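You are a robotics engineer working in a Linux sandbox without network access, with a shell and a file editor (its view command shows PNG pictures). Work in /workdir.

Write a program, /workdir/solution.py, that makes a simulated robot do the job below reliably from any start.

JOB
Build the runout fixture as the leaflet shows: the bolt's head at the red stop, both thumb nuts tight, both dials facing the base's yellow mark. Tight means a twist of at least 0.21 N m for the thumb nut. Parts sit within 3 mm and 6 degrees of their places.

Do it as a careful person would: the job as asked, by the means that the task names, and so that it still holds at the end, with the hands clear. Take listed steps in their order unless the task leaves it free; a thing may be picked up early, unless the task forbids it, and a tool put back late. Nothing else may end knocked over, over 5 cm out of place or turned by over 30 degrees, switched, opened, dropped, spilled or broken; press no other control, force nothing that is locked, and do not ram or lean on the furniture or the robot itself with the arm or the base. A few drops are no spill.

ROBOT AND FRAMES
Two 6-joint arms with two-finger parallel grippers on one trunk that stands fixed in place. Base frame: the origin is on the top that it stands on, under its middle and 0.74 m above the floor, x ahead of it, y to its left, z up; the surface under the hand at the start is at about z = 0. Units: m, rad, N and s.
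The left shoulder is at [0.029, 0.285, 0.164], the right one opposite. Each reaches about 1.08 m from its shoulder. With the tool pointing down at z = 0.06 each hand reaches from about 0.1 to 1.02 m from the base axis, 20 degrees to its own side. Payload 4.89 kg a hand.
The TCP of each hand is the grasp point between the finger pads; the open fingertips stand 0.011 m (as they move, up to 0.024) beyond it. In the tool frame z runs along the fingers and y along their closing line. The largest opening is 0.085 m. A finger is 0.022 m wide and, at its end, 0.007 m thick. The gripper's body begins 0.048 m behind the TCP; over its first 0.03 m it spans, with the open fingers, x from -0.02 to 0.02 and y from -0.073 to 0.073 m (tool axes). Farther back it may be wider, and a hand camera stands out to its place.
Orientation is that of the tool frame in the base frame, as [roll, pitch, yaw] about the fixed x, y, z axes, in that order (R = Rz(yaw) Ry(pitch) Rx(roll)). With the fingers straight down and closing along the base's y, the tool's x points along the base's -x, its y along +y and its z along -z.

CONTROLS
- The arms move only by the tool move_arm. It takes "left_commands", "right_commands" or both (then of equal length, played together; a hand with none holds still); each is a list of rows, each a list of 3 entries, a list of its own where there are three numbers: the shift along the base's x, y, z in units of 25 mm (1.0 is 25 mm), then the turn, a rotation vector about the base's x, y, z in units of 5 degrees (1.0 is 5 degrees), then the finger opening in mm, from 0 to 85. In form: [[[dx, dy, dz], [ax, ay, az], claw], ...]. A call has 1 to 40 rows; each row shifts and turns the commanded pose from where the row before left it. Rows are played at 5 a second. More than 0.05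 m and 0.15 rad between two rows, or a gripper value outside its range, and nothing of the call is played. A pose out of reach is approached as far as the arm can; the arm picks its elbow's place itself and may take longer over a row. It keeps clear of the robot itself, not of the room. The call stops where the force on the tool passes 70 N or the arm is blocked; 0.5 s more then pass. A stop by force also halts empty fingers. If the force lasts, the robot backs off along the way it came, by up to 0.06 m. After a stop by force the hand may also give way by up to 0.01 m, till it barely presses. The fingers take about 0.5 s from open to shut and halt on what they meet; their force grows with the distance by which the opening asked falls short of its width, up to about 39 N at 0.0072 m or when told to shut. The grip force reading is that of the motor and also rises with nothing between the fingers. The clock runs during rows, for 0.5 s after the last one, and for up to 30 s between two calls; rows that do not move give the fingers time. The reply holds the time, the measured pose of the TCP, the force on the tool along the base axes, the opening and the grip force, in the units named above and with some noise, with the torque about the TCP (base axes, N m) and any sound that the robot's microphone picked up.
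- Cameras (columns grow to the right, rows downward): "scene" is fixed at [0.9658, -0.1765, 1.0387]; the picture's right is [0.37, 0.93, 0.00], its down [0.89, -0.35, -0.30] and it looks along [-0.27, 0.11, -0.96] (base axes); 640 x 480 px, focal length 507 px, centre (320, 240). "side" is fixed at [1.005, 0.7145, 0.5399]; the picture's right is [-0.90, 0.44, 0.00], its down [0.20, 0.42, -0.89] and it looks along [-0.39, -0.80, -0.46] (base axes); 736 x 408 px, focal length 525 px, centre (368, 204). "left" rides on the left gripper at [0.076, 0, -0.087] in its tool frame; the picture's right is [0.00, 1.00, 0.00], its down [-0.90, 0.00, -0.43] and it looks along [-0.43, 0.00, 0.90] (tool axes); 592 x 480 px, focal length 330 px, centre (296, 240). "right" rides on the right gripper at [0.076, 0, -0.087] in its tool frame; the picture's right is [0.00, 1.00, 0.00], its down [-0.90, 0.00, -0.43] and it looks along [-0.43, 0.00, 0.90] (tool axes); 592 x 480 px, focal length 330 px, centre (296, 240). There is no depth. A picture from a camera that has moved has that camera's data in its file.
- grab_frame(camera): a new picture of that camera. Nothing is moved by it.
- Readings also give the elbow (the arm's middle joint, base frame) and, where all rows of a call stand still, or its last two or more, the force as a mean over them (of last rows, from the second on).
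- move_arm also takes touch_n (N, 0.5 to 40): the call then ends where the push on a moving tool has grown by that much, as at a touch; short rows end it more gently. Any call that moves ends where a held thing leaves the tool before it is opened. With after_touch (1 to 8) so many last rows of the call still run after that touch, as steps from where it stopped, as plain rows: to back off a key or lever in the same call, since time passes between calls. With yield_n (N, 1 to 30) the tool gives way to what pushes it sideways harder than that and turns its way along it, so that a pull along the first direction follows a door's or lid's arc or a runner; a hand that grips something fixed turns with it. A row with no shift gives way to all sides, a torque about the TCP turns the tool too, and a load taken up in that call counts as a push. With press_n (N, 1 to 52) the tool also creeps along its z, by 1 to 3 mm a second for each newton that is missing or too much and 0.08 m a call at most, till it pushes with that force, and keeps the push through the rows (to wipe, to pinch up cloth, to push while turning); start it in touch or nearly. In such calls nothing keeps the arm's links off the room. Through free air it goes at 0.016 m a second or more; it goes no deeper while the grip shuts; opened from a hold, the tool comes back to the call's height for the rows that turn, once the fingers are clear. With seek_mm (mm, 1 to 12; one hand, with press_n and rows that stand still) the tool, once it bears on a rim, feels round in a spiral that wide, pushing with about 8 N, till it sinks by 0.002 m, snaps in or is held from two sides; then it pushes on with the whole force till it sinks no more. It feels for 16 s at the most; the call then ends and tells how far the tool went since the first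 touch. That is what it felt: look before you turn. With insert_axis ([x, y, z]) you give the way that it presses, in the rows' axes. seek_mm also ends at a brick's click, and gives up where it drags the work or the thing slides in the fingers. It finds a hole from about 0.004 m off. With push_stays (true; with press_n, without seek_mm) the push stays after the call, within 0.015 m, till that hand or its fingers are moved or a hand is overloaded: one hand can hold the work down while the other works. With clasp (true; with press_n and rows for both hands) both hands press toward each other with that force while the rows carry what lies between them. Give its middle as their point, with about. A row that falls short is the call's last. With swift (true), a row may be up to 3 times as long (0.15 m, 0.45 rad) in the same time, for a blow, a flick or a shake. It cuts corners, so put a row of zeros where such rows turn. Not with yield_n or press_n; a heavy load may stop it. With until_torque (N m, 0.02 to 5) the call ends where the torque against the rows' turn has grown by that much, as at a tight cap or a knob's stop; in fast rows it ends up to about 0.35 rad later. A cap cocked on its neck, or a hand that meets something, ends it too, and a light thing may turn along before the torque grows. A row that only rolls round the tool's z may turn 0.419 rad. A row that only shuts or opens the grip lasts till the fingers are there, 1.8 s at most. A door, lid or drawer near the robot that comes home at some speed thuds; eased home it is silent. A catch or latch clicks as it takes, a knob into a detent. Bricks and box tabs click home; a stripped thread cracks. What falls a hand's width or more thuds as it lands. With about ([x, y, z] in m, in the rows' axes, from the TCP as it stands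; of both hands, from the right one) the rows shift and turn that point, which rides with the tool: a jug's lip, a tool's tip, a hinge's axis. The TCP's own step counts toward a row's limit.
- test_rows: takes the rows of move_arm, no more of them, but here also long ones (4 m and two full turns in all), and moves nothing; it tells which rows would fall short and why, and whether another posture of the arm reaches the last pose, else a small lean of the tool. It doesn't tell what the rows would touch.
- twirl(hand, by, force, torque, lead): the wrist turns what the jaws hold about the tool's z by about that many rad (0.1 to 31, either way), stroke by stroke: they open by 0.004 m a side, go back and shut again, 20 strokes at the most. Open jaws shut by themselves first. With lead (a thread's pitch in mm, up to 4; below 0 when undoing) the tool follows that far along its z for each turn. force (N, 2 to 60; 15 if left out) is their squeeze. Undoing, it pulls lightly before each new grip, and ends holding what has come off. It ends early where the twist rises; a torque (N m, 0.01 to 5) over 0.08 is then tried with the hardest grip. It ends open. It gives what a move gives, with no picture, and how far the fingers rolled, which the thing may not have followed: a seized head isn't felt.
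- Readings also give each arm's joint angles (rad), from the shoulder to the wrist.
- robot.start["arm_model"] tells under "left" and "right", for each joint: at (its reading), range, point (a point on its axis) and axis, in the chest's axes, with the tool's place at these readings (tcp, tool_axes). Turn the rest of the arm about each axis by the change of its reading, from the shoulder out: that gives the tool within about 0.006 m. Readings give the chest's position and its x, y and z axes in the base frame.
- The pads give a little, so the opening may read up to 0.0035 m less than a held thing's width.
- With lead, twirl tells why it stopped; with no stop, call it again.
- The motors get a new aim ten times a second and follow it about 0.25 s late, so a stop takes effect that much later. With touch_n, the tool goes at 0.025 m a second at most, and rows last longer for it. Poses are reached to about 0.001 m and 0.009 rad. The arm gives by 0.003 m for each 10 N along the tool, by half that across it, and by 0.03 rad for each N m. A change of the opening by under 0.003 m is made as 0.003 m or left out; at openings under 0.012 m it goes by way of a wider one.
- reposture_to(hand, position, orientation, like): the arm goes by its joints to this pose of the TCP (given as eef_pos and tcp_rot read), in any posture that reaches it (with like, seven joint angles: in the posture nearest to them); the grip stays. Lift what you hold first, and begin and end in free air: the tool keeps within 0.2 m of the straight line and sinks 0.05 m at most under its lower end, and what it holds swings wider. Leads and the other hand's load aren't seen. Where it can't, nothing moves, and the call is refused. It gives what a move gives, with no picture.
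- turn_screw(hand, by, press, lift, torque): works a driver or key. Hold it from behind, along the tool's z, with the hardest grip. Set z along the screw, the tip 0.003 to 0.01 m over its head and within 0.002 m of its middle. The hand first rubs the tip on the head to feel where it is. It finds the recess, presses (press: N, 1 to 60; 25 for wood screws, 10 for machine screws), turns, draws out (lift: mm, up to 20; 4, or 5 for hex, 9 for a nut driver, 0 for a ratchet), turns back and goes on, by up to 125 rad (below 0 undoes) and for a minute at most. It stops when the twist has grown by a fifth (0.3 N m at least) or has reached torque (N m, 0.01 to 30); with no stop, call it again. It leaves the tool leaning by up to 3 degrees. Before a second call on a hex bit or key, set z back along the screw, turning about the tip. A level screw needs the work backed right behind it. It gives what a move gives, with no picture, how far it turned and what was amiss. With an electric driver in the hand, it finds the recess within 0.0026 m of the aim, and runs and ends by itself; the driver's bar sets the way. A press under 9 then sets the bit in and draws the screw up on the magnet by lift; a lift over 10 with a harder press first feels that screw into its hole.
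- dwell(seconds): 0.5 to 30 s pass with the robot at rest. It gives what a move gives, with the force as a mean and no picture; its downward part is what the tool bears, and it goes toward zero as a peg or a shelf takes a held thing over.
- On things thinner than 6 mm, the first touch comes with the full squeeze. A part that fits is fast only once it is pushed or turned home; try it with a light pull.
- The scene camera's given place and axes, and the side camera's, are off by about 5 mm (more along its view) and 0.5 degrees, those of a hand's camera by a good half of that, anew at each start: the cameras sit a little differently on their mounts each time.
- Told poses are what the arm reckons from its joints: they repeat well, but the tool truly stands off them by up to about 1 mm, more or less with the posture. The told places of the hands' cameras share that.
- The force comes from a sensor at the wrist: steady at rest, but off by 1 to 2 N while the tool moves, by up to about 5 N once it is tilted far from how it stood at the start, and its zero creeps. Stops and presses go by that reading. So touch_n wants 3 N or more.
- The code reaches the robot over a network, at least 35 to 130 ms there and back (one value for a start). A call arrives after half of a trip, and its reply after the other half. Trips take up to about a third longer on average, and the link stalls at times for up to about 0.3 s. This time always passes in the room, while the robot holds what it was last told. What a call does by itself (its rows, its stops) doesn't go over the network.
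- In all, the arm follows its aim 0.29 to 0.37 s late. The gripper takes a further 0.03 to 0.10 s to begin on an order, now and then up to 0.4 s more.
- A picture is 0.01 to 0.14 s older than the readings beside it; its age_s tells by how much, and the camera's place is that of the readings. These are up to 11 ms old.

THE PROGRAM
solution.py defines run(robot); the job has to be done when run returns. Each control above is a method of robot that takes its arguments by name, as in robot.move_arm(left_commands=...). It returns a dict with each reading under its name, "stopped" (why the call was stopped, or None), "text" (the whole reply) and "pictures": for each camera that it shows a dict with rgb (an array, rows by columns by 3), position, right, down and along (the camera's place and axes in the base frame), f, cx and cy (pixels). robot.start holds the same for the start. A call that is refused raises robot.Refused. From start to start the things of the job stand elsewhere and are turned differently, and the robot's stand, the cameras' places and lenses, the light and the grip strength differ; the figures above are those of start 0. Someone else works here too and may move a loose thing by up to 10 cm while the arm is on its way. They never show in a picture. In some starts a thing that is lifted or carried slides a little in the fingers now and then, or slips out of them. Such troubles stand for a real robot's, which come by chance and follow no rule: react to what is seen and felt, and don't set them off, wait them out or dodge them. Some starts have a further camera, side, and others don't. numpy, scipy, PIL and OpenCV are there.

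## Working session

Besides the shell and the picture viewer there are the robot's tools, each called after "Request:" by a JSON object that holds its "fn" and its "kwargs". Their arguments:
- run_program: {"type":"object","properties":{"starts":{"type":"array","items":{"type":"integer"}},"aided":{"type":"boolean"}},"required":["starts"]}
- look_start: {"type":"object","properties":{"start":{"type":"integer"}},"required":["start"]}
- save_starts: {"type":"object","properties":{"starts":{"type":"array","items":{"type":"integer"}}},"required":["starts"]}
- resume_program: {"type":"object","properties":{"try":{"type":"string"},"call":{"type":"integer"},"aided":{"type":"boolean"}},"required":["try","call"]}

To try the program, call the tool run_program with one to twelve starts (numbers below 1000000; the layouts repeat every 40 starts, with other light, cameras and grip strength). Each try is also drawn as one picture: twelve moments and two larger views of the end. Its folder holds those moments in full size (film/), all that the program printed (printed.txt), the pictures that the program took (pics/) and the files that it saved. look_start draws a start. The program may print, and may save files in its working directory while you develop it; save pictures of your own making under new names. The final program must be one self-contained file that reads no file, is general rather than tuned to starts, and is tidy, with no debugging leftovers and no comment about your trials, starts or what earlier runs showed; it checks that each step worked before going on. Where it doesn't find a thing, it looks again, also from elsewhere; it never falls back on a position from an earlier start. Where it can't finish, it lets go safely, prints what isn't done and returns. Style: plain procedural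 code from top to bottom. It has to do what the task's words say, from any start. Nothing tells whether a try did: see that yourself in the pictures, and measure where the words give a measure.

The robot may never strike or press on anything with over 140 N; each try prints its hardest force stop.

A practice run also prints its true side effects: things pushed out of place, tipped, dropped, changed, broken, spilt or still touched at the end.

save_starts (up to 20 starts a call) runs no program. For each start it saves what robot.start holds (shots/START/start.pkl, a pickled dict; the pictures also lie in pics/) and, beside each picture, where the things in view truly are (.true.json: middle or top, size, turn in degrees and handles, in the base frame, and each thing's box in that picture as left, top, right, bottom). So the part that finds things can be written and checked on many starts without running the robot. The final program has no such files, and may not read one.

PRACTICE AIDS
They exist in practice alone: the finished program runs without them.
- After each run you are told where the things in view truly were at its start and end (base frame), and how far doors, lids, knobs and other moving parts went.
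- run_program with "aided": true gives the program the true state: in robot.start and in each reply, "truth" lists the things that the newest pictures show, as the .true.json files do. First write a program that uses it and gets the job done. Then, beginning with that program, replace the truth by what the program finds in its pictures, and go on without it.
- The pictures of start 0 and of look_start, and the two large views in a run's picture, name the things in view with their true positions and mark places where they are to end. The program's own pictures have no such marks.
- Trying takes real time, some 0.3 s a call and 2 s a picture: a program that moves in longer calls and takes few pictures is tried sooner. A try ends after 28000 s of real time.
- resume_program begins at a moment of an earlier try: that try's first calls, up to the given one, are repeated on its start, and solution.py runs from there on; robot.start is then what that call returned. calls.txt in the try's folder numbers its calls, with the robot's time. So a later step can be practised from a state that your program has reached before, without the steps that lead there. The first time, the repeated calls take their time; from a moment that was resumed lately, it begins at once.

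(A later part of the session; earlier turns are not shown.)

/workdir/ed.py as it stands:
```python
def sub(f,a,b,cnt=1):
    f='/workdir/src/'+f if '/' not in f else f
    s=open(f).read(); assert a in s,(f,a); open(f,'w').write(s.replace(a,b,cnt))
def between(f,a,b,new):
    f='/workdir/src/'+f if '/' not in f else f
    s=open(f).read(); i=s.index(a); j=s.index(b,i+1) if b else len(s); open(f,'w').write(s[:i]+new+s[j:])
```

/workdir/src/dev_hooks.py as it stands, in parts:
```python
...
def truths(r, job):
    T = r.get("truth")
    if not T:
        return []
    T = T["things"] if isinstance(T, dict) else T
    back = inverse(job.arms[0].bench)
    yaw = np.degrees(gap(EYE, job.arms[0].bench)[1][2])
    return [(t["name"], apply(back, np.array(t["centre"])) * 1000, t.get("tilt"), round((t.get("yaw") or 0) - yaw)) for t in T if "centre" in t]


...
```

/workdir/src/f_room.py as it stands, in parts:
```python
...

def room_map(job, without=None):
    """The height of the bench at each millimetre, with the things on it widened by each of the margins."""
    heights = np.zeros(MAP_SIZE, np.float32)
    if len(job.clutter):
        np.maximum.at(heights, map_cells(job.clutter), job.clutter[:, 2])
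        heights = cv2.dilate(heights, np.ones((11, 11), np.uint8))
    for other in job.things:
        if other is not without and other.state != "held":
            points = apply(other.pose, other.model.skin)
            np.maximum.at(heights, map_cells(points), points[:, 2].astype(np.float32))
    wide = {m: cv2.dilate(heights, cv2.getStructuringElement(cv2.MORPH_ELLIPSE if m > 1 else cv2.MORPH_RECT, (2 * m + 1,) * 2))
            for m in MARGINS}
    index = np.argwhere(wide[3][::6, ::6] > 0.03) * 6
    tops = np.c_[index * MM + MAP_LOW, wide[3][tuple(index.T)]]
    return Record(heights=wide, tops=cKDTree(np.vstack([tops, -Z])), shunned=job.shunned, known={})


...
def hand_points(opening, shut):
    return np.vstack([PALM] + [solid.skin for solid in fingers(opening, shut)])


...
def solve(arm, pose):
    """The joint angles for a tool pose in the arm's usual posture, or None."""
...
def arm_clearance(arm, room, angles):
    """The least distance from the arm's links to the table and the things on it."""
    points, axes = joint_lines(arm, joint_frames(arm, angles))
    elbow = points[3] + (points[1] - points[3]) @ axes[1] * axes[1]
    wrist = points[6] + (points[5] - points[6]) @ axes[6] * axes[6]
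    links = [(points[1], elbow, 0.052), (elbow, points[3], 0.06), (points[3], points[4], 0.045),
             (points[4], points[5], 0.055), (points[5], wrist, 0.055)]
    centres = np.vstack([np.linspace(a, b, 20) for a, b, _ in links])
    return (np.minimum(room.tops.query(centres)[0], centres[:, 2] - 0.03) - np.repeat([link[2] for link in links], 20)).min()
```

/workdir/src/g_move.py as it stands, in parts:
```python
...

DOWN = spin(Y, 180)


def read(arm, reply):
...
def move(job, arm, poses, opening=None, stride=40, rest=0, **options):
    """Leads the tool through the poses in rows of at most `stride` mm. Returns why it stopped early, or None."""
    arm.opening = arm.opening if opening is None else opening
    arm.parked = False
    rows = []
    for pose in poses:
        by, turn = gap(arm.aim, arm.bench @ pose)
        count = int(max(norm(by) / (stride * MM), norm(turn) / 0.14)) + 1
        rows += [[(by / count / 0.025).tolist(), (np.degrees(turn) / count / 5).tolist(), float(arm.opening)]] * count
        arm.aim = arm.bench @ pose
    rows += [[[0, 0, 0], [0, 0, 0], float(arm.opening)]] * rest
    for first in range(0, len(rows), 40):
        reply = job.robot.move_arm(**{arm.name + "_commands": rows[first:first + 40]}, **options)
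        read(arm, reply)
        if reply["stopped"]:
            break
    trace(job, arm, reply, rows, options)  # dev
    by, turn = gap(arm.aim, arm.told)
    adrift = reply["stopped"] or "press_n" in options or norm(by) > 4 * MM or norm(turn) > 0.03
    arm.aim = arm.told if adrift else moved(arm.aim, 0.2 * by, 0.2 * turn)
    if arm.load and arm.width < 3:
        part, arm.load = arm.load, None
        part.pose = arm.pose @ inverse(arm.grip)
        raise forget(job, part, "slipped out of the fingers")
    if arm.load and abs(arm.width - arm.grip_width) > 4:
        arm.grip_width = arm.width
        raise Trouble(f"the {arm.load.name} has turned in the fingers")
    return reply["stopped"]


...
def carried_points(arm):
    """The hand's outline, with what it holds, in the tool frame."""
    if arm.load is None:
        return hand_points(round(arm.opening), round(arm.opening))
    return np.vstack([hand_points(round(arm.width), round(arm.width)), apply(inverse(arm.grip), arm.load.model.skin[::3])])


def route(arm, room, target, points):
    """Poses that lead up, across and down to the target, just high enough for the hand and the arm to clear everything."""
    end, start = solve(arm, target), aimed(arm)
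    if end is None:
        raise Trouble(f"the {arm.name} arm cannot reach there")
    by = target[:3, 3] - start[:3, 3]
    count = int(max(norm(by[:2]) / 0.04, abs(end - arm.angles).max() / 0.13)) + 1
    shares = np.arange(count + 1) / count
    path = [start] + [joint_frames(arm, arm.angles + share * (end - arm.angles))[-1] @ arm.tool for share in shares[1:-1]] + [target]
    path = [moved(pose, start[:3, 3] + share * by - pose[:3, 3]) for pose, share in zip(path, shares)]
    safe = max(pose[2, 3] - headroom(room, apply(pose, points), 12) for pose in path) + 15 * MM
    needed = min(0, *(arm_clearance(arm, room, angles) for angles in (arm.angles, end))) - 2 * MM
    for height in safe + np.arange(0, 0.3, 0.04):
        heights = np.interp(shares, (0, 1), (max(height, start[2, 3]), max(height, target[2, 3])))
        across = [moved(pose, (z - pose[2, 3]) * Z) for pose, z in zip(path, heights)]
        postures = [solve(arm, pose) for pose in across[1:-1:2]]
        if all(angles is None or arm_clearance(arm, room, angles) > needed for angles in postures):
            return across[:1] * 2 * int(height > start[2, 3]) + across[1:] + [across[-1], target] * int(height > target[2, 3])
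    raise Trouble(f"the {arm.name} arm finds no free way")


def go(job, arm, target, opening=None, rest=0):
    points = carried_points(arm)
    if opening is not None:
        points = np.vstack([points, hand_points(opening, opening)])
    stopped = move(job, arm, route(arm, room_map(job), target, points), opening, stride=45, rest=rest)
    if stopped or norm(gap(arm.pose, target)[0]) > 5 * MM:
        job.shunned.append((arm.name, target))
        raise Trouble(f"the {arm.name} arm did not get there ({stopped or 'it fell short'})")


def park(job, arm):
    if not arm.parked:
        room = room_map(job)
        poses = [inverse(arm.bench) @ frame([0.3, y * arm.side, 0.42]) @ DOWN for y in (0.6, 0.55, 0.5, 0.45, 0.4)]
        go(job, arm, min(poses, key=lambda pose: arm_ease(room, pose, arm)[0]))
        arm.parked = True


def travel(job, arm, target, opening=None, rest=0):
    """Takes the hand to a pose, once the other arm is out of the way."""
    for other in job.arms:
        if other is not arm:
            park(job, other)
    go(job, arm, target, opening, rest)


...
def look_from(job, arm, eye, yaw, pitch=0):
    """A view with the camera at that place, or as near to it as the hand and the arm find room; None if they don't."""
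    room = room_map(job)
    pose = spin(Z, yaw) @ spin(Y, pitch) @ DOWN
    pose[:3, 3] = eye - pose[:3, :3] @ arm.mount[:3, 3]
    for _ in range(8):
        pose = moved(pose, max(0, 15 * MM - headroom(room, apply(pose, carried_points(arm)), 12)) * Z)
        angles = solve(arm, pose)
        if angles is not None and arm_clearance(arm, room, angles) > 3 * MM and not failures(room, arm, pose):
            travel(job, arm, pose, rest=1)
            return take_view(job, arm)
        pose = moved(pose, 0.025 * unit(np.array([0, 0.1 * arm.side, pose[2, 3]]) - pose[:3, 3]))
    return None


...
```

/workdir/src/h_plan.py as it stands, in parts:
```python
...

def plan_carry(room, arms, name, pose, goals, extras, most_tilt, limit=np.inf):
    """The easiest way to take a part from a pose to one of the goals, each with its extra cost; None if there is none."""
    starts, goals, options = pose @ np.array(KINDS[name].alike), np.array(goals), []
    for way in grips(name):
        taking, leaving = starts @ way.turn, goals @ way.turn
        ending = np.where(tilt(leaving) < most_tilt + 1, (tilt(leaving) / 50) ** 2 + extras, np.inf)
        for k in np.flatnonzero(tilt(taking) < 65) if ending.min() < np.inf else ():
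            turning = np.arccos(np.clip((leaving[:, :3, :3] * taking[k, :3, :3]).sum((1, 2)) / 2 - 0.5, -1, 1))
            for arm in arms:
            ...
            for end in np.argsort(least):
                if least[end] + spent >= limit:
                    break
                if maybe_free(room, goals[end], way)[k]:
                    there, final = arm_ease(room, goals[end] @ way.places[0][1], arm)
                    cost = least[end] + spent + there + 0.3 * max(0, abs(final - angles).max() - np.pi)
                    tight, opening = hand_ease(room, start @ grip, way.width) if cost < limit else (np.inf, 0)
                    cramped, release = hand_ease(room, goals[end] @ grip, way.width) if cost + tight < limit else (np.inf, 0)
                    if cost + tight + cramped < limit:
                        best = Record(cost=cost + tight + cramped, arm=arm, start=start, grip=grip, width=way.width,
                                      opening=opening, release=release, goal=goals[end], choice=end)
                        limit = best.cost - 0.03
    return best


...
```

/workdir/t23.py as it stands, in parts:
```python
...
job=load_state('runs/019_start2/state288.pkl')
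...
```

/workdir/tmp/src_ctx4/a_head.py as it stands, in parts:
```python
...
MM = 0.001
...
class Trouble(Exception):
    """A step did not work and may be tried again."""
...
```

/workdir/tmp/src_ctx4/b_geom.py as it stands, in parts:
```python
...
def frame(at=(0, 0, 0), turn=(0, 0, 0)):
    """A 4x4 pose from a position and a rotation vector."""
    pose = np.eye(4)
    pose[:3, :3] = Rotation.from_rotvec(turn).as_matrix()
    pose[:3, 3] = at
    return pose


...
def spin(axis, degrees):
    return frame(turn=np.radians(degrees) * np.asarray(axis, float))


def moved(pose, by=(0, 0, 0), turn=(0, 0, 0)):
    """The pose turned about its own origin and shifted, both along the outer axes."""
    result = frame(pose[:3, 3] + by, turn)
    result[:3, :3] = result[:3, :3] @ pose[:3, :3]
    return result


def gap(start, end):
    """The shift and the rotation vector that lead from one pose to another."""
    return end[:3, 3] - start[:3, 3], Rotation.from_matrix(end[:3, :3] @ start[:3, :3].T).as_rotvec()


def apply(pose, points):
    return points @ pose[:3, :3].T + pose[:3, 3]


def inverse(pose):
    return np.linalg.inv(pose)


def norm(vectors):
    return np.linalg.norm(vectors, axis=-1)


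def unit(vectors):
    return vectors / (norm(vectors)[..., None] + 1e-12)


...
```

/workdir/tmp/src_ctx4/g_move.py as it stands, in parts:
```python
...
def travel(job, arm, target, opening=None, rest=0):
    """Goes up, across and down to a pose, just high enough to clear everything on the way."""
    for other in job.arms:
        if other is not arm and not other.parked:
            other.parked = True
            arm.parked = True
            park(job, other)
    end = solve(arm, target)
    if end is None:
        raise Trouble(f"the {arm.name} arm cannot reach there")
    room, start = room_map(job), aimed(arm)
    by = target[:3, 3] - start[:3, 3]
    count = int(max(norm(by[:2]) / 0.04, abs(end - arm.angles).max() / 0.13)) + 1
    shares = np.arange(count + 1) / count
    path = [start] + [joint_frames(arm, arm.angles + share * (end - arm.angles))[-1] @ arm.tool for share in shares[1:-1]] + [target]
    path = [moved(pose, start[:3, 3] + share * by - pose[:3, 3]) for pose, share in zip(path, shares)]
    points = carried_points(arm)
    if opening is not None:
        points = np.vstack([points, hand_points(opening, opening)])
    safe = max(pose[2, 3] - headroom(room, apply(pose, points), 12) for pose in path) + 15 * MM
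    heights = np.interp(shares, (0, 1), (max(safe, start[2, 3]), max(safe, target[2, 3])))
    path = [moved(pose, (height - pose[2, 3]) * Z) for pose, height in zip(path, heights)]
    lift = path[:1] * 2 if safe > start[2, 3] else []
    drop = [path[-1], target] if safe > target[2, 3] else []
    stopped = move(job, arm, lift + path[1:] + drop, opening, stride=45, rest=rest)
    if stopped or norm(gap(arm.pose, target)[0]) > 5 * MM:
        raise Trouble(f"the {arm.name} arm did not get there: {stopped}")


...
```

```bash
cd /workdir; cat dev.py ed.py build.py; cat t27.py t26.py mkset.py; ls runs | tail -30; nproc; free -g
```

```text
import glob,pickle,time,tools,sys
exec(''.join(open(f).read() for f in sorted(glob.glob('/workdir/src/[a-j]_*.py'))))
MOUNT0=np.eye(4); MOUNT0[:3,:3]=Rotation.from_matrix(np.array([[0,1,0],[-.9025,0,-.4305],[-.4305,0,.9025]]).T).as_matrix(); MOUNT0[:3,3]=[.0763,0,-.0874]
BL=[np.array([[-1,.15],[1,.15],[1,1],[-1,1]])]
def toolpose(p):
    t=tools.camT(p['pic'])@inverse(MOUNT0); t[:3,:3]=Rotation.from_matrix(t[:3,:3]).as_matrix(); t[:3,3]=p['r'][p['cam']+'_eef_pos']; return t
def dataset(n,verbose=False):
    P=pickle.load(open(f'/workdir/data/{n}.pkl','rb')); out=[]; bases={}
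    for h in('right','left'):
        Q=[p for p in P if p['cam']==h]; T=[toolpose(p) for p in Q]; V=[make_view(p['pic'],t@MOUNT0,BL) for p,t in zip(Q,T)]
        low=np.array([.25,-.4]); vol=edge_volume(V[:1],low,np.array([.7,.4]),.035)
        c=search(BASE,[spin(Z,a) for a in range(-20,21,2)],vol,low,1)[0]
        c,s=fit(BASE,c,V[:1],freedom=np.eye(6)[[0,1,5]])
        idx=[i for i,p in enumerate(Q) if p['tag'] in('base',)]
        m,b,sc=calibrate([V[i] for i in idx],[T[i] for i in idx],MOUNT0,c)
        if verbose: print(n,h,np.round(c[:3,3]*1000,1),round(s,2),np.round(b[:3,3]*1000,1),np.round(np.degrees(gap(EYE,b)[1][2]),2),np.round(np.r_[gap(MOUNT0,m)]*1000,1),round(sc,2))
        for v,t,p in zip(V,T,Q): v.pose=inverse(b)@t@m; v.tag=p['tag']; v.hand=h
        out+=V; bases[h]=b
    return out,bases
def draw(v,things,sc=2,im=None):
    if im is None: im=cv2.resize(v.rgb,None,fx=sc,fy=sc,interpolation=cv2.INTER_CUBIC)
    for m,pose in things:
        for p in project(v,visible_edges(v,m,pose)[:,:3]): cv2.circle(im,(int(round((p[0]+.5)*sc-.5)),int(round((p[1]+.5)*sc-.5))),int(sc>1),(0,255,0),-1)
    return im
def crop(v,m,pose,size=240,r=None,over=True):
    r=r or m.radius*1.3+.008; p=project(v,pose[:3,3]); R=r*v.f/norm(v.pose[:3,3]-pose[:3,3]); k=size/2/R
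    im=cv2.warpAffine(v.rgb,np.array([[k,0,size/2-p[0]*k],[0,k,size/2-p[1]*k]]),(size,size),flags=cv2.INTER_CUBIC)
    if over:
        for q in (project(v,visible_edges(v,m,pose)[:,:3])-p)*k+size/2: cv2.circle(im,(int(round(q[0])),int(round(q[1]))),1,(0,255,0),-1)
    return im
SETS=[1,3,40,42,44,45,46,47,48,49,51,54]
def world(n):
    th,cl,B=pickle.load(open(f'/workdir/tmp/world{n}.pkl','rb')); r=tools.load(n%40)
    job=Record(things=[thing('holder',m,p,'fixed') for m,p in HOLDERS]+[thing(k,LEAFLET,p,'fixed') if k=='leaflet' else thing(k,KINDS[k].model,p,'loose') for k,p in th],clutter=cl,shunned=[],doubted=[],arms=[make_arm(r,'right',-1),make_arm(r,'left',1)])
    for a in job.arms: a.bench=B[a.name]
    return job
GOALS=[('dowel',shift(x,y,35)) for y in(-62,62) for x in(-20,20)]+[('riser',shift(0,y,36)@spin(Z,90)) for y in(-62,62)]+[('vee',shift(0,y,56)@spin(Z,90)) for y in(-62,62)]+[('stop',shift(0,-100,50)),('bolt',shift(0,-8,66.8))]+[('column',shift(0,y,73)) for y in(-130,130)]+[('bridge',shift(0,0,106))]+[('washer',shift(0,y,117.5)) for y in(-130,130)]+[('nut',shift(0,y,124)) for y in(-130,130)]+[('dial',shift(0,y,143.5)) for y in(-33,33)]
from PIL import Image
import os
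def runviews(run,calls=None):
    D=pickle.load(open(f'/workdir/runs/{run}/views.pkl','rb')); out={}
    fs=sorted([f for f in glob.glob(f'/workdir/runs/{run}/pics/*.png') if f.endswith(('left.png','right.png'))],key=lambda f:int(os.path.basename(f).split('_')[0]))[-len(D):]
    for d,f in zip(D,fs):
        assert d['arm'] in f
        if calls is not None and not (calls(d) if callable(calls) else d['call'] in calls): continue
        corners=[apply(inverse(d['mount']),s.corners) for s in fingers(round(d['width'])+2,round(d['width']))]
        v=make_view(dict(rgb=np.array(Image.open(f))[...,:3].copy(),f=d['f'],cx=d['centre'][0]+.5,cy=d['centre'][1]+.5),inverse(d['bench'])@d['told']@d['mount'],[c[:,:2]/np.maximum(c[:,2:],.01) for c in corners])
        v.open[-50:]=0; v.d=Record(**d); v.call=d['call']; out[d['call']]=v
    return out
def things_of(v): return [thing('holder',m,p,'fixed') for m,p in HOLDERS]+[thing(n,LEAFLET if n=='leaflet' else KINDS[n].model,p,s) for n,p,s in v.d.things]
def note(*a): pass
np.set_printoptions(suppress=True,linewidth=200,precision=1)
def load_state(f):
    s=pickle.load(open(f,'rb'))
    job=Record(things=[thing('holder',m,p,'fixed') for m,p in HOLDERS]+[thing(n,LEAFLET if n=='leaflet' else KINDS[n].model,p,st) for n,p,st in s['things']],clutter=s['clutter'],arms=[Record(load=None,**a) for a in s['arms']],shunned=[],doubted=[])
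    return job
def sub(f,a,b,cnt=1):
    f='/workdir/src/'+f if '/' not in f else f
    s=open(f).read(); assert a in s,(f,a); open(f,'w').write(s.replace(a,b,cnt))
def between(f,a,b,new):
    f='/workdir/src/'+f if '/' not in f else f
    s=open(f).read(); i=s.index(a); j=s.index(b,i+1) if b else len(s); open(f,'w').write(s[:i]+new+s[j:])
"""build.py [final] [state=runs/X/stateN.pkl] [last=N] [verbose=N] [extra=file]"""
import sys,glob,base64,re
a=dict((x.split('=')+[1])[:2] for x in sys.argv[1:])
s=''.join(open(f).read() for f in sorted(glob.glob('/workdir/src/[a-z]_*.py')))
if 'final' in a:
    s=''.join(l for l in s.splitlines(True) if not l.rstrip().endswith('# dev'))
else:
    st=base64.b64encode(open(a['state'],'rb').read()) if 'state' in a else None
    s+=open('/workdir/src/dev_hooks.py').read()+f"\nVERBOSE={a.get('verbose',0)}\nMOST_SETBACKS={a.get('setbacks',4)}\nQUICK={a.get('quick',0)}\nLAST_STEP={a.get('last',99)}\nSTATE={st!r}\n"
    if 'extra' in a: s+=open(a['extra']).read()
compile(s,'solution.py','exec'); open('/workdir/solution.py','w').write(s); print(s.count('\n'),'lines')
from dev import *
def inhand(view,held):
    free=np.eye(6)[[0,2,3,4,5]]
    guesses=[shift(x,0,z)@held@spin(X,r) for x,z,r in lattice((-4,0,4),(0,4,8),(-8,0,8))]
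    out=sorted((fit(DIAL,g,[view],freedom=free) for g in guesses),key=lambda f:-f[1])
    return out
for run in sys.argv[1:]:
    V=runviews(run,lambda d:d['load']=='dial'); last=None
    for c,v in V.items():
        if last is None or c-last>6: held=inverse(v.d.grip); ref=None; print()
        last=c
        wp=v.pose.copy(); v.pose=v.d.mount; t=time.time(); out=inhand(v,held); p,s=out[0]
        tip=lambda q:apply(q,np.array([0,0,-.067]))
        B=(ref if ref is not None else held); R=B[:3,:3]
        alt=[(round(s2,2),(R.T@(tip(q)-tip(p))*1000).round(1)) for q,s2 in out if norm(tip(q)-tip(p))>2*MM][:1]
        print(run[4:],c,'w',round(v.d.width),'s%.2f'%s,'centre',R.T@(p[:3,3]-B[:3,3])*1000,'tip',R.T@(tip(p)-tip(B))*1000,'rot',np.degrees(R.T@gap(B,p)[1]),'alt',alt,'ray',(R.T@unit(B[:3,3]-v.pose[:3,3])).round(1),'%.1fs'%(time.time()-t))
        if ref is None: ref=p
from dev import *
L=pickle.load(open('tmp/locs.pkl','rb'))
def load(i):
    o=L[i]; V=runviews(o['run'],set(o['calls'])); vs=list(V.values())
    for v in vs: v.slopes=[s.astype(np.float32) for s in v.slopes]
    T=things_of(vs[0]); part=min([t for t in T if t.name==o['name']],key=lambda t:norm(t.pose[:3,3]-o['at']))
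    T=[t for t in T if t is not part]; pose,_=fit_part(o['name'],part.pose,vs,T,(6,4,3,2,1.5,1,1))
    return vs,[t for t in near(T,pose[:3,3],.08) if t.model is not HOLDERS[0][0]],pose
def dial(p):
    return shape([rod(p['dc'],-9.5,p['x0'],place=ALONG_X),rod(p['db'],p['x0'],p['x1'],place=ALONG_X),rod(p['dz'],p['x1'],p['x2'],place=ALONG_X),rod(p['df'],p['x2'],p['x3'],place=ALONG_X),
      rod(p['dcap'],25.5,p['top'],y=p['sx']*0,x=p['sx']),rod(p['dcol'],p['col'],-25.5,x=p['sx']),rod(8,p['stem'],p['col'],x=p['sx']),rod(4,p['tip'],p['stem'],x=p['sx'])])
if __name__=='__main__':
  S=[]
  for i,z in [(5,19.5),(40,19.5),(66,19.5),(136,19.5),(176,9.5),(210,19.5),(105,9.5),(170,9.5),(174,19.5),(33,81.5),(34,81.5),(38,143.5),(95,81.5),(100,143.5),(135,81.5),(240,81.5)]:
    vs,T,pose=load(i); up=pose[:3,2] if z>50 else pose[:3,0]*np.sign(pose[2,0])
    pose=moved(pose,turn=turn_between(up,Z)); pose[2,3]=z*MM; S.append([vs,T,pose])
  p=dict(dc=49.5,x0=-8.3,db=52,x1=5.5,dz=54,x2=8.3,df=float(sys.argv[1]),x3=float(sys.argv[2]),dcap=7,top=35,dcol=12,col=-31,stem=-48.5,tip=-67,sx=-.5)
  def score(p,keep=False):
    m=dial(p); out=[]
    for s in S:
        q,sc=fit(m,s[2],s[0],s[1],(1.5,1,.8),FLAT); out.append(sc)
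        if keep: s[2]=q
    return np.mean(out)
  best=score(p,1); best=score(p,1); print(best)
  for step in (.5,.25):
    for k in p:
        for d in (step,-step):
            while True:
                q=dict(p); q[k]+=d
                if not(-9.5<q['x0']<q['x1']<q['x2']<q['x3']): break
                s=score(q)
                if s>best+1e-4: best,p=s,q
                else: break
    best=score(p,1); print(step,round(best,3),p,flush=True)
"""collect locate triples of the given runs -> tmp/locs.pkl (cropped views are rebuilt on demand)"""
from dev import *
import re
out=[]
for run in sys.argv[1:]:
    D={d['call']:d for d in pickle.load(open(f'runs/{run}/views.pkl','rb'))}
    for l in open(f'runs/{run}/log.txt'):
        m=re.match(r'\s*#(\d+) t\d+ located (\w+) at\[(.*?)\].* s([\d.]+)',l)
        if m:
            c=int(m[1]); at=np.array(m[3].split(),float)*MM; cs=sorted(k for k in D if k<=c)[-3:]
            d=D[cs[-1]]; cand=[(n,p) for n,p,s in d['things'] if n==m[2]]; p=min(cand,key=lambda t:norm(t[1][:3,3]-at))[1]
            T=d['truth']; T=T['things'] if isinstance(T,dict) else T
            B=frame(np.round(d['bench'][:3,3]/.025)*.025)
            tr=[(apply(inverse(B),np.array(t['centre'])),t['tilt'],t['yaw']) for t in T if m[2] in t['name'].replace('gauge bridge','bridge') and 'centre' in t]
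            tr=[t for t in tr if norm(t[0]-at)<.03]
            out.append(dict(run=run,calls=cs,name=m[2],pose=p,at=at,score=float(m[4]),truth=min(tr,key=lambda t:norm(t[0]-at)) if tr else None))
pickle.dump(out,open('tmp/locs.pkl','wb'))
import collections; print(collections.Counter(o['name'] for o in out))
for i,o in enumerate(out):
    if o['name'] in('dial',): print(i,o['run'][4:],o['calls'][-1],o['at']*1000,o['pose'][2,:3].round(2),o['score'],o['truth'] and (o['truth'][0]*1000,o['truth'][1]))
006_start1
006_start3
007_start1
008_start40
008_start42
008_start44
008_start45
008_start46
008_start47
008_start48
008_start49
008_start51
008_start54
009_start49
010_start49
011_start49
012_start49
013_start49
014_start49
015_start49
016_start49
017_start49
018_start0
018_start4
019_start0
019_start14
019_start19
019_start2
019_start4
019_start8
2
               total        used        free      shared  buff/cache   available
Mem:               3           0           3           0           0           3
Swap:              0           0           0
```

```bash
cd /workdir && sed -n 1,75p runs/019_start0/log.txt | cut -c1-230 | tail -50; cat t22.py t23.py
```

```text
Trying again: the left arm cannot reach there.
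   (at #83 t142)
  #90 t154 located dial at[231.  201.5  13.3] d[0.2 0.1 0.1] r[1.5 0.2 0. ] s0.43
plan dial left True 4.0 51.0 52.0 54 70 70 [-9.  0. 14.]
  #92 t160 glance dial at[229.5 201.1  12.9] d[-1.6 -0.5 -0.4] r[-0.7 -0.9  0.5] s0.50
  #93 t162 l n6 {'touch_n': 6} at[236.3 202.1  29. ] err[-0.4 -0.2 -0.2] F[1.7 0.2 2.2] T[10. -8.  2.] g0.1 w70.3  
  #98 t173 slide 0.47 dial at[-10.6   0.   17.3] d[-1.5  0.   3.2] r[0. 0. 0.] s0.51
  #98 t173 slide 0.47 dial at[-10.8   0.   17.5] d[-1.7  0.   3.3] r[ 0.  -2.4  0. ] s0.52
  #99 t175 l n13 {'touch_n': 4} at[-18.1 209.7 103. ] err[ 1.2  0.9 23.1] F[ 0.   0.3 -2.1] T[13.  5.  0.] g38.6 w53.6 stopped in row 9 (left hand): the force on the tool changed by as much as was asked; the commanded pose now lie
  #99 t175 lowered dial at[-18.1 209.7 103. ] d[ 1.2  0.9 20.1] r[0.1 0.  0. ] s36.00
  #100 t178 l n8 {'press_n': 16, 'yield_n': 1.5, 'insert_axis': [0, 0, -1]} at[-19.3 208.8  85.7] err[ -1.2  -0.9 -17.3] F[-3.5  4.2 22.8] T[47. 30. 25.] g39.1 w53.6  
  #100 t178 pressed dial at[-19.3 208.8  85.7] d[0.  0.  2.8] r[1.1 0.6 0.8] s0.00
  #102 t183 l n7 {} at[-18.7 209.2 144.3] err[-0.3  0.6 -7.4] F[ 0.9 -0.6 -1.3] T[25. 10.  9.] g0.1 w70.3  left joints allow a turn about the tool's z of: [5.236, -0.873]
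  #108 t190 located dial at[-15.8 224.6  81.5] d[-0.6 -0.4 -3. ] r[-1.1 -0.6 -0.3] s0.47
CHECKPOINT call 108 done 0 t190 cpu106 missing []
  #114 t201 located washer at[169.1 266.1  20. ] d[-0.3  0.7  0. ] r[  0.   -0.  -18.2] s0.56
  #114 t201 located dial at[166.9 327.   19.5] d[-0.3  0.7  0. ] r[ 0. -0.  0.] s0.46
plan dial left True 3.3 37.0 54.0 54 70 70 [ 6.  0. 15.]
  #116 t206 glance dial at[168.3 326.3  19.4] d[ 1.3 -0.7 -0.1] r[ 0.1 -0.  -0.1] s0.47
  #117 t208 l n6 {'touch_n': 6} at[162.4 328.6  35.6] err[-0.4 -0.5  0.2] F[1.  0.3 0.4] T[ -2.  12. -14.] g0.0 w70.3  
  #122 t217 slide 0.51 dial at[ 6.  -0.  16.2] d[-0.1  0.   0.2] r[0. 0. 0.] s0.51
  #122 t217 slide 0.51 dial at[ 6.1 -0.  16.1] d[-0.   0.   0.1] r[0.  0.1 0. ] s0.52
  #123 t220 l n13 {'touch_n': 4} at[  0.2 312.3 103.7] err[-1.   0.4 20.5] F[1.3 0.3 0.8] T[ 0.  8. 14.] g38.2 w52.2 stopped in row 10 (left hand): the force on the tool changed by as much as was asked; the commanded pose now lies
  #123 t220 lowered dial at[  0.2 312.3 103.7] d[-1.   0.3 17.5] r[ 0.2 -0.1 -0.2] s36.00
  #124 t223 l n8 {'press_n': 16, 'yield_n': 1.5, 'insert_axis': [0, 0, -1]} at[ -0.4 312.6  88. ] err[ -0.6   0.3 -15.7] F[ 1.7 -1.3 -0.3] T[14.  1. -2.] g38.5 w52.2  
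  #124 t223 pressed dial at[ -0.4 312.6  88. ] d[-1.6  0.6  1.8] r[ 0.2  0.1 -0.3] s0.00
  #127 t226 glance dial at[-17.3 314.2  77. ] d[-0.7 -1.5 -6.3] r[ 0.8 -1.8  0.4] s0.54
CHECKPOINT call 127 done 0 t226 cpu110 missing []
  #134 t242 located riser at[  30.1 -269.7   16. ] d[-0.2  0.2  0. ] r[-0.  0.  0.] s0.63
  #134 t242 located dowel at[  55.  -194.8   27. ] d[-0.1  0.1  0. ] r[0.  0.  7.3] s0.56
plan dowel right True 0.4 0.0 0.0 12 28 28 [ 0.  0. 21.]
  #136 t244 glance dowel at[  54.7 -194.6   28.1] d[-0.3  0.2  1.1] r[-0.3 -1.3  0.3] s0.57
  #137 t246 r n6 {'touch_n': 6} at[  54.6 -194.2   48.7] err[-0.4  0.6  0.7] F[ 0.   0.4 -0.2] T[-6.  0.  2.] g0.0 w28.0  
  #142 t252 slide 0.55 dowel at[-0.1  0.  21.2] d[ 0.3  0.  -0.5] r[0. 0. 0.] s0.57
  #142 t252 slide 0.55 dowel at[-1.6  0.  22.5] d[-1.2  0.   0.8] r[ 0.  -1.6  0. ] s0.58
  #143 t254 r n6 {'touch_n': 4} at[-20.  -61.7  65.3] err[ 0.4  0.3 11.6] F[ 1.6  0.9 -3.3] T[-1. -2.  1.] g38.8 w11.9 stopped in row 5 (right hand): the force on the tool changed by as much as was asked; the commanded pose now li
  #143 t254 lowered dowel at[-20.  -61.7  65.3] d[0.4 0.3 8.6] r[ 0.1 -0.4 -0. ] s12.00
  #144 t257 r n8 {'press_n': 16, 'yield_n': 1.5, 'insert_axis': [0, 0, -1]} at[-19.9 -61.8  62.1] err[ 0.1 -0.1 -3.2] F[-0.3  0.  14.5] T[ 1. -3.  2.] g39.0 w11.9  
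  #144 t257 pressed dowel at[-19.9 -61.8  62.1] d[0.5 0.2 5.4] r[-0.  -0.2 -0.1] s0.00
  #146 t260 r n4 {} at[-21.  -62.2  83.7] err[-1.1 -0.4 -6.4] F[-0.1  0.3 -0.6] T[-5. -1. -2.] g0.1 w28.3  right joints allow a turn about the tool's z of: [2.618, -3.316]
  #148 t263 r n2 {'touch_n': 4} at[-19.8 -62.   81.8] err[ 0.2 -0.   5.6] F[-0.2  0.3  0.6] T[-5. -5.  1.] g27.6 w0.0 stopped in row 2 (right hand): the force on the tool changed by as much as was asked; the commanded pose now lie
  #149 t265 r n7 {'press_n': 24, 'yield_n': 1.5} at[-19.6 -62.4  79.8] err[ 0.2 -0.4 -2. ] F[-1.7  0.3 21.9] T[ 0. -1. -1.] g28.7 w0.0  
  #149 t265 pushed dowel at[-19.6 -62.4  79.8] d[ 0.4 -0.4  3.6] r[-0.1  0.2 -0. ] s24.00
  #150 t267 r n7 {'press_n': 36, 'yield_n': 1.5} at[-19.8 -61.8  76.4] err[-0.2  0.6 -3.4] F[-1.8 -1.  37.3] T[-2. 10.  3.] g28.9 w0.0  
  #150 t267 pushed dowel at[-19.8 -61.8  76.4] d[0.2 0.2 0.2] r[-0.1  0.2 -0. ] s36.00
  #151 t269 r n4 {} at[-22.6 -63.2  86.1] err[ -2.8  -1.4 -15.3] F[ 0.   0.2 -0.6] T[-3.  0. -2.] g0.0 w28.0  right joints allow a turn about the tool's z of: [2.618, -3.316]
  #152 t269 glance dowel at[-20.  -61.3  35.6] d[-0.   0.7  0.4] r[-2.5 -0.8  0. ] s0.56
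CHECKPOINT call 152 done 1 t269 cpu112 missing []
  #158 t276 located riser at[  29.9 -269.6   16. ] d[-0.1  0.1 -0. ] r[ 0.  -0.  -0.2] s0.65
  #158 t276 located dowel at[  81.1 -275.9   27. ] d[-0.2 -0.   0. ] r[ 0.  -0.   1.2] s0.55
from dev import *
for s in (0,4,2,8,14,19):
    f=sorted(glob.glob(f'runs/019_start{s}/state*.pkl'),key=lambda f:int(f.split('state')[-1][:-4]))[-1]
    job=load_state(f); room=room_map(job); lf=[t for t in job.things if t.name=='leaflet'][0]
    print(s,'leaflet',lf.pose[:3,3]*1000,np.degrees(gap(EYE,lf.pose)[1]),'base',job.arms[0].bench[:3,3]*1000,'clutter top',job.clutter[job.clutter[:,1]<0,2].max() if (job.clutter[:,1]<0).any() else None)
    for arm in job.arms:
        poses=[inverse(arm.bench) @ frame([0.3, y * arm.side, 0.42]) @ DOWN for y in (0.6, 0.55, 0.5, 0.45, 0.4,.3)]
        print('  ',arm.name,[(round(solve(arm,p)[0],1),round(arm_clearance(arm,room,solve(arm,p))*1000)) for p in poses], 'chest',arm.chest[:3,3]*1000, arm.points[1]*1000)
from dev import *
job=load_state('runs/019_start2/state288.pkl')
part=[t for t in job.things if t.name=='vee' and t.state=='loose'][0]
G=[STEPS[7][1]@t for t in KINDS['vee'].turns]
p=plan_step(room_map(job,part),job.arms,part,G,0); g=p.start@p.grip; arm=p.arm
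print(p.cost,g[:3,3]*1000,g[:3,2],g[:3,0])
np.set_printoptions(precision=2)
for d in (0,10,20,30,50,80,150): print(d,solve(arm,moved(g,d*MM*way_out(g))))
print(arm.ranges.T)
```

```bash
cd /workdir && python t23.py; python t22.py; sed -n 1,27p runs/019_start0/log.txt | cut -c1-200 | tail -6
```

```text
6.069343730102557 [ 264.4 -152.7   22.1] [-0.7 -0.2 -0.7] [-0.7 -0.2  0.7]
0 None
10 None
20 None
30 None
50 None
80 None
150 None
[[-2.97 -1.66  0.    0.03 -1.15 -2.97 -3.05]
 [ 2.97  1.95  0.    2.86  4.76  2.97  3.05]]
0 leaflet [-97.9   7.9   0. ] [ 0.  -0.9 -4.4] base [475.2 -50.1  -0.8] clutter top 0.05
   right [(np.float64(-1.1), 32), (np.float64(-1.0), 34), (np.float64(-0.9), 43), (np.float64(-0.7), 60), (np.float64(-0.5), 80), (np.float64(-0.1), 83)] chest [ -0.3  -0.2 164. ] [  47.6 -282.6    0. ]
   left [(np.float64(-1.1), 83), (np.float64(-1.0), 83), (np.float64(-0.9), 83), (np.float64(-0.7), 83), (np.float64(-0.5), 83), (np.float64(-0.1), 83)] chest [ -0.3  -0.2 164. ] [ 29.4 285.4   0. ]
4 leaflet [-99.6  11.7   0. ] [-0.  -0.1  5. ] base [475.5  50.1  -0.1] clutter top 0.14
   right [(np.float64(-1.1), 75), (np.float64(-1.0), 80), (np.float64(-0.9), 82), (np.float64(-0.7), 82), (np.float64(-0.5), 82), (np.float64(-0.1), 82)] chest [  0.1  -0.2 163.9] [  57. -282.    0.]
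   left [(np.float64(-1.1), 20), (np.float64(-1.0), 23), (np.float64(-0.9), 36), (np.float64(-0.7), 54), (np.float64(-0.5), 76), (np.float64(-0.1), 82)] chest [  0.1  -0.2 163.9] [ 49.4 282.4   0. ]
2 leaflet [-91.8  -0.1   0. ] [-0.   0.3 -4.3] base [425.2  99.8  -0.8] clutter top 0.14
   right [(np.float64(-1.1), 50), (np.float64(-1.0), 50), (np.float64(-0.9), 52), (np.float64(-0.7), 59), (np.float64(-0.5), 73), (np.float64(-0.1), 83)] chest [ -0.   -0.  164.2] [  32.2 -284.8    0. ]
   left [(np.float64(-1.1), -8), (np.float64(-1.0), 5), (np.float64(-0.9), 22), (np.float64(-0.7), 44), (np.float64(-0.5), 67), (np.float64(-0.1), 83)] chest [ -0.   -0.  164.2] [ 94.1 286.3   0. ]
8 leaflet [-94.8  -8.1   0. ] [0.  0.  0.6] base [ 474.9 -100.2   -0.7] clutter top 0.14
   right [(np.float64(-1.1), 26), (np.float64(-1.0), 40), (np.float64(-0.9), 56), (np.float64(-0.7), 76), (np.float64(-0.5), 83), (np.float64(-0.1), 83)] chest [  0.    0.  164.1] [  52.5 -282.2    0. ]
   left [(np.float64(-1.1), 83), (np.float64(-1.0), 83), (np.float64(-0.9), 83), (np.float64(-0.7), 83), (np.float64(-0.5), 83), (np.float64(-0.1), 83)] chest [  0.    0.  164.1] [ 21.8 287.4   0. ]
14 leaflet [-75.6   0.2   0. ] [0.  0.4 0.1] base [425.1 -99.9  -0.2] clutter top 0.14
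   right [(np.float64(-1.1), -3), (np.float64(-1.0), 11), (np.float64(-0.9), 29), (np.float64(-0.7), 50), (np.float64(-0.5), 71), (np.float64(-0.1), 82)] chest [ -0.2  -0.1 164.2] [  91.8 -285.7    0. ]
   left [(np.float64(-1.1), 83), (np.float64(-1.0), 83), (np.float64(-0.9), 83), (np.float64(-0.7), 83), (np.float64(-0.5), 83), (np.float64(-0.1), 83)] chest [ -0.2  -0.1 164.2] [ 16.7 289.    0. ]
19 leaflet [-89.2  14.6   0. ] [-0.  -0.2  2.2] base [474.8 -49.8  -0.6] clutter top 0.14
   right [(np.float64(-1.1), 51), (np.float64(-1.0), 57), (np.float64(-0.9), 69), (np.float64(-0.7), 83), (np.float64(-0.5), 83), (np.float64(-0.1), 83)] chest [  0.1   0.  163.9] [  88.8 -285.     0. ]
   left [(np.float64(-1.1), 82), (np.float64(-1.0), 82), (np.float64(-0.9), 82), (np.float64(-0.7), 82), (np.float64(-0.5), 82), (np.float64(-0.1), 82)] chest [  0.1   0.  163.9] [ 17.3 288.8   0. ]
CHECKPOINT call 77 done 0 t105 cpu95 missing []
  #83 t142 located column at[169.5 198.1  65. ] d[-0.   0.8  0. ] r[-0.   0.  -0.5] s0.54
  #83 t142 located dial at[230.8 201.4  13.2] d[ 0.5  0.6 -2.5] r[ 0.1  0.5 -0.3] s0.41
plan dial left True 4.1 53.0 58.0 54 70 70 [-3. -0. 14.]
Trying again: the left arm cannot reach there.
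   (at #83 t142)
```

```bash
cd /workdir && cp -r src src_bak7 && python - <<'E'
from ed import *
# press compliance
sub('g_move.py','''    arm.aim = arm.told if adrift else moved(arm.aim, 0.2 * by, 0.2 * turn)
''','''    arm.aim = arm.told if adrift else moved(arm.aim, 0.2 * by, 0.2 * turn)
    if "press_n" in options and not reply["stopped"]:
        arm.aim = moved(arm.aim, -GIVE * max(0, arm.force[2]) * Z)
''')
sub('g_move.py','DOWN = spin(Y, 180)\n','DOWN = spin(Y, 180)\nGIVE = 0.42 * MM  # how far a pressing hand stays behind its commanded pose, for each newton\n')
between('g_move.py','def go(job','def travel(job','''def go(job, arm, target, opening=None, rest=0):
    points = carried_points(arm)
    if opening is not None:
        points = np.vstack([points, hand_points(opening, opening)])
    poses = route(arm, room_map(job), target, points)
    stopped = move(job, arm, poses, opening, stride=45, rest=rest) if poses else "there is no free way"
    if stopped or norm(gap(arm.pose, target)[0]) > 5 * MM:
        job.shunned.append((arm.name, target))
        raise Trouble(f"the {arm.name} arm did not get there ({stopped or 'it fell short'})")


def park(job, arm, x=0.3, y=0.42):
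    go(job, arm, inverse(arm.bench) @ frame([x, y * arm.side, 0.42]) @ DOWN)
    arm.parked = True


''')
sub('g_move.py','''        if other is not arm:
            park(job, other)''','''        if other is not arm and not other.parked:
            park(job, other)''')
sub('g_move.py','''    if end is None:
        raise Trouble(f"the {arm.name} arm cannot reach there")
''','''    if end is None:
        return []
''')
sub('g_move.py','''    raise Trouble(f"the {arm.name} arm finds no free way")
''','''    return []
''')
sub('g_move.py','''just high enough for the hand and the arm to clear everything."""''','''just high enough for the hand and the arm to clear
    everything; none if there is no such way."""''')
sub('g_move.py','''    room = room_map(job)
    pose = spin(Z, yaw) @ spin(Y, pitch) @ DOWN''','''    room, points = room_map(job), hand_points(85, 0)
    pose = spin(Z, yaw) @ spin(Y, pitch) @ DOWN''')
sub('g_move.py','apply(pose, carried_points(arm)), 12)) * Z)','apply(pose, points), 12)) * Z)')
sub('g_move.py','travel(job, arm, pose, rest=1)\n            return take_view','travel(job, arm, pose, 85, rest=1)\n            return take_view')
sub('f_room.py','''    links = [(points[1], elbow, 0.052),''','''    shoulder = points[1] + 0.02 * unit((points[0] - points[1]) @ axes[1] * axes[1])
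    links = [(shoulder, shoulder, 0.06), (points[1], elbow, 0.052),''')
sub('f_room.py','def room_map(job, without=None):','def room_map(job, *without):')
sub('f_room.py','if other is not without and other.state != "held":','if other.state != "held" and not any(other is t for t in without):')
sub('h_plan.py','''                    if cost + tight + cramped < limit:
''','''                    if cost + tight + cramped < limit and reaches(arm, start @ grip) and reaches(arm, goals[end] @ grip):
''')
sub('h_plan.py','''def plan_carry(''','''def reaches(arm, pose):
    return all(solve(arm, moved(pose, height * Z)) is not None for height in (0, 0.08))


def plan_carry(''')
sub('j_job.py','''            for arm in job.arms:
                park(job, arm)
            return''','''            for arm in job.arms:
                park(job, arm)
            for arm in job.arms:
                park(job, arm, 0.35, 0.29)
            return''')
E
python t23.py | head -3; python t22.py; sed -n 100,113p src/f_room.py
```

```text
6.311589062100618 [ 264.6 -152.7   24.5] [-0.6 -0.2 -0.8] [-0.8 -0.2  0.6]
0 [0.33 1.19 0.   0.51 1.04 1.54 0.04]
10 [0.33 1.18 0.   0.49 1.02 1.54 0.04]
0 leaflet [-97.9   7.9   0. ] [ 0.  -0.9 -4.4] base [475.2 -50.1  -0.8] clutter top 0.05
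   right [(np.float64(-1.1), 32), (np.float64(-1.0), 34), (np.float64(-0.9), 43), (np.float64(-0.7), 60), (np.float64(-0.5), 75), (np.float64(-0.1), 75)] chest [ -0.3  -0.2 164. ] [  47.6 -282.6    0. ]
   left [(np.float64(-1.1), 75), (np.float64(-1.0), 75), (np.float64(-0.9), 75), (np.float64(-0.7), 75), (np.float64(-0.5), 75), (np.float64(-0.1), 75)] chest [ -0.3  -0.2 164. ] [ 29.4 285.4   0. ]
4 leaflet [-99.6  11.7   0. ] [-0.  -0.1  5. ] base [475.5  50.1  -0.1] clutter top 0.14
   right [(np.float64(-1.1), 74), (np.float64(-1.0), 74), (np.float64(-0.9), 74), (np.float64(-0.7), 74), (np.float64(-0.5), 74), (np.float64(-0.1), 74)] chest [  0.1  -0.2 163.9] [  57. -282.    0.]
   left [(np.float64(-1.1), 20), (np.float64(-1.0), 23), (np.float64(-0.9), 36), (np.float64(-0.7), 54), (np.float64(-0.5), 74), (np.float64(-0.1), 74)] chest [  0.1  -0.2 163.9] [ 49.4 282.4   0. ]
2 leaflet [-91.8  -0.1   0. ] [-0.   0.3 -4.3] base [425.2  99.8  -0.8] clutter top 0.14
   right [(np.float64(-1.1), 50), (np.float64(-1.0), 50), (np.float64(-0.9), 52), (np.float64(-0.7), 58), (np.float64(-0.5), 71), (np.float64(-0.1), 75)] chest [ -0.   -0.  164.2] [  32.2 -284.8    0. ]
   left [(np.float64(-1.1), -8), (np.float64(-1.0), 5), (np.float64(-0.9), 22), (np.float64(-0.7), 44), (np.float64(-0.5), 67), (np.float64(-0.1), 75)] chest [ -0.   -0.  164.2] [ 94.1 286.3   0. ]
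8 leaflet [-94.8  -8.1   0. ] [0.  0.  0.6] base [ 474.9 -100.2   -0.7] clutter top 0.14
   right [(np.float64(-1.1), 26), (np.float64(-1.0), 40), (np.float64(-0.9), 56), (np.float64(-0.7), 75), (np.float64(-0.5), 75), (np.float64(-0.1), 75)] chest [  0.    0.  164.1] [  52.5 -282.2    0. ]
   left [(np.float64(-1.1), 75), (np.float64(-1.0), 75), (np.float64(-0.9), 75), (np.float64(-0.7), 75), (np.float64(-0.5), 75), (np.float64(-0.1), 75)] chest [  0.    0.  164.1] [ 21.8 287.4   0. ]
14 leaflet [-75.6   0.2   0. ] [0.  0.4 0.1] base [425.1 -99.9  -0.2] clutter top 0.14
   right [(np.float64(-1.1), -3), (np.float64(-1.0), 11), (np.float64(-0.9), 29), (np.float64(-0.7), 50), (np.float64(-0.5), 71), (np.float64(-0.1), 74)] chest [ -0.2  -0.1 164.2] [  91.8 -285.7    0. ]
   left [(np.float64(-1.1), 75), (np.float64(-1.0), 75), (np.float64(-0.9), 75), (np.float64(-0.7), 75), (np.float64(-0.5), 75), (np.float64(-0.1), 75)] chest [ -0.2  -0.1 164.2] [ 16.7 289.    0. ]
19 leaflet [-89.2  14.6   0. ] [-0.  -0.2  2.2] base [474.8 -49.8  -0.6] clutter top 0.14
   right [(np.float64(-1.1), 51), (np.float64(-1.0), 57), (np.float64(-0.9), 69), (np.float64(-0.7), 75), (np.float64(-0.5), 75), (np.float64(-0.1), 75)] chest [  0.1   0.  163.9] [  88.8 -285.     0. ]
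   left [(np.float64(-1.1), 74), (np.float64(-1.0), 74), (np.float64(-0.9), 74), (np.float64(-0.7), 74), (np.float64(-0.5), 74), (np.float64(-0.1), 74)] chest [  0.1   0.  163.9] [ 17.3 288.8   0. ]
    return None


def arm_clearance(arm, room, angles):
    """The least distance from the arm's links to the table and the things on it."""
    points, axes = joint_lines(arm, joint_frames(arm, angles))
    elbow = points[3] + (points[1] - points[3]) @ axes[1] * axes[1]
    wrist = points[6] + (points[5] - points[6]) @ axes[6] * axes[6]
    shoulder = points[1] + 0.02 * unit((points[0] - points[1]) @ axes[1] * axes[1])
    links = [(shoulder, shoulder, 0.06), (points[1], elbow, 0.052), (elbow, points[3], 0.06), (points[3], points[4], 0.045),
             (points[4], points[5], 0.055), (points[5], wrist, 0.055)]
    centres = np.vstack([np.linspace(a, b, 20) for a, b, _ in links])
    return (np.minimum(room.tops.query(centres)[0], centres[:, 2] - 0.03) - np.repeat([link[2] for link in links], 20)).min()
```

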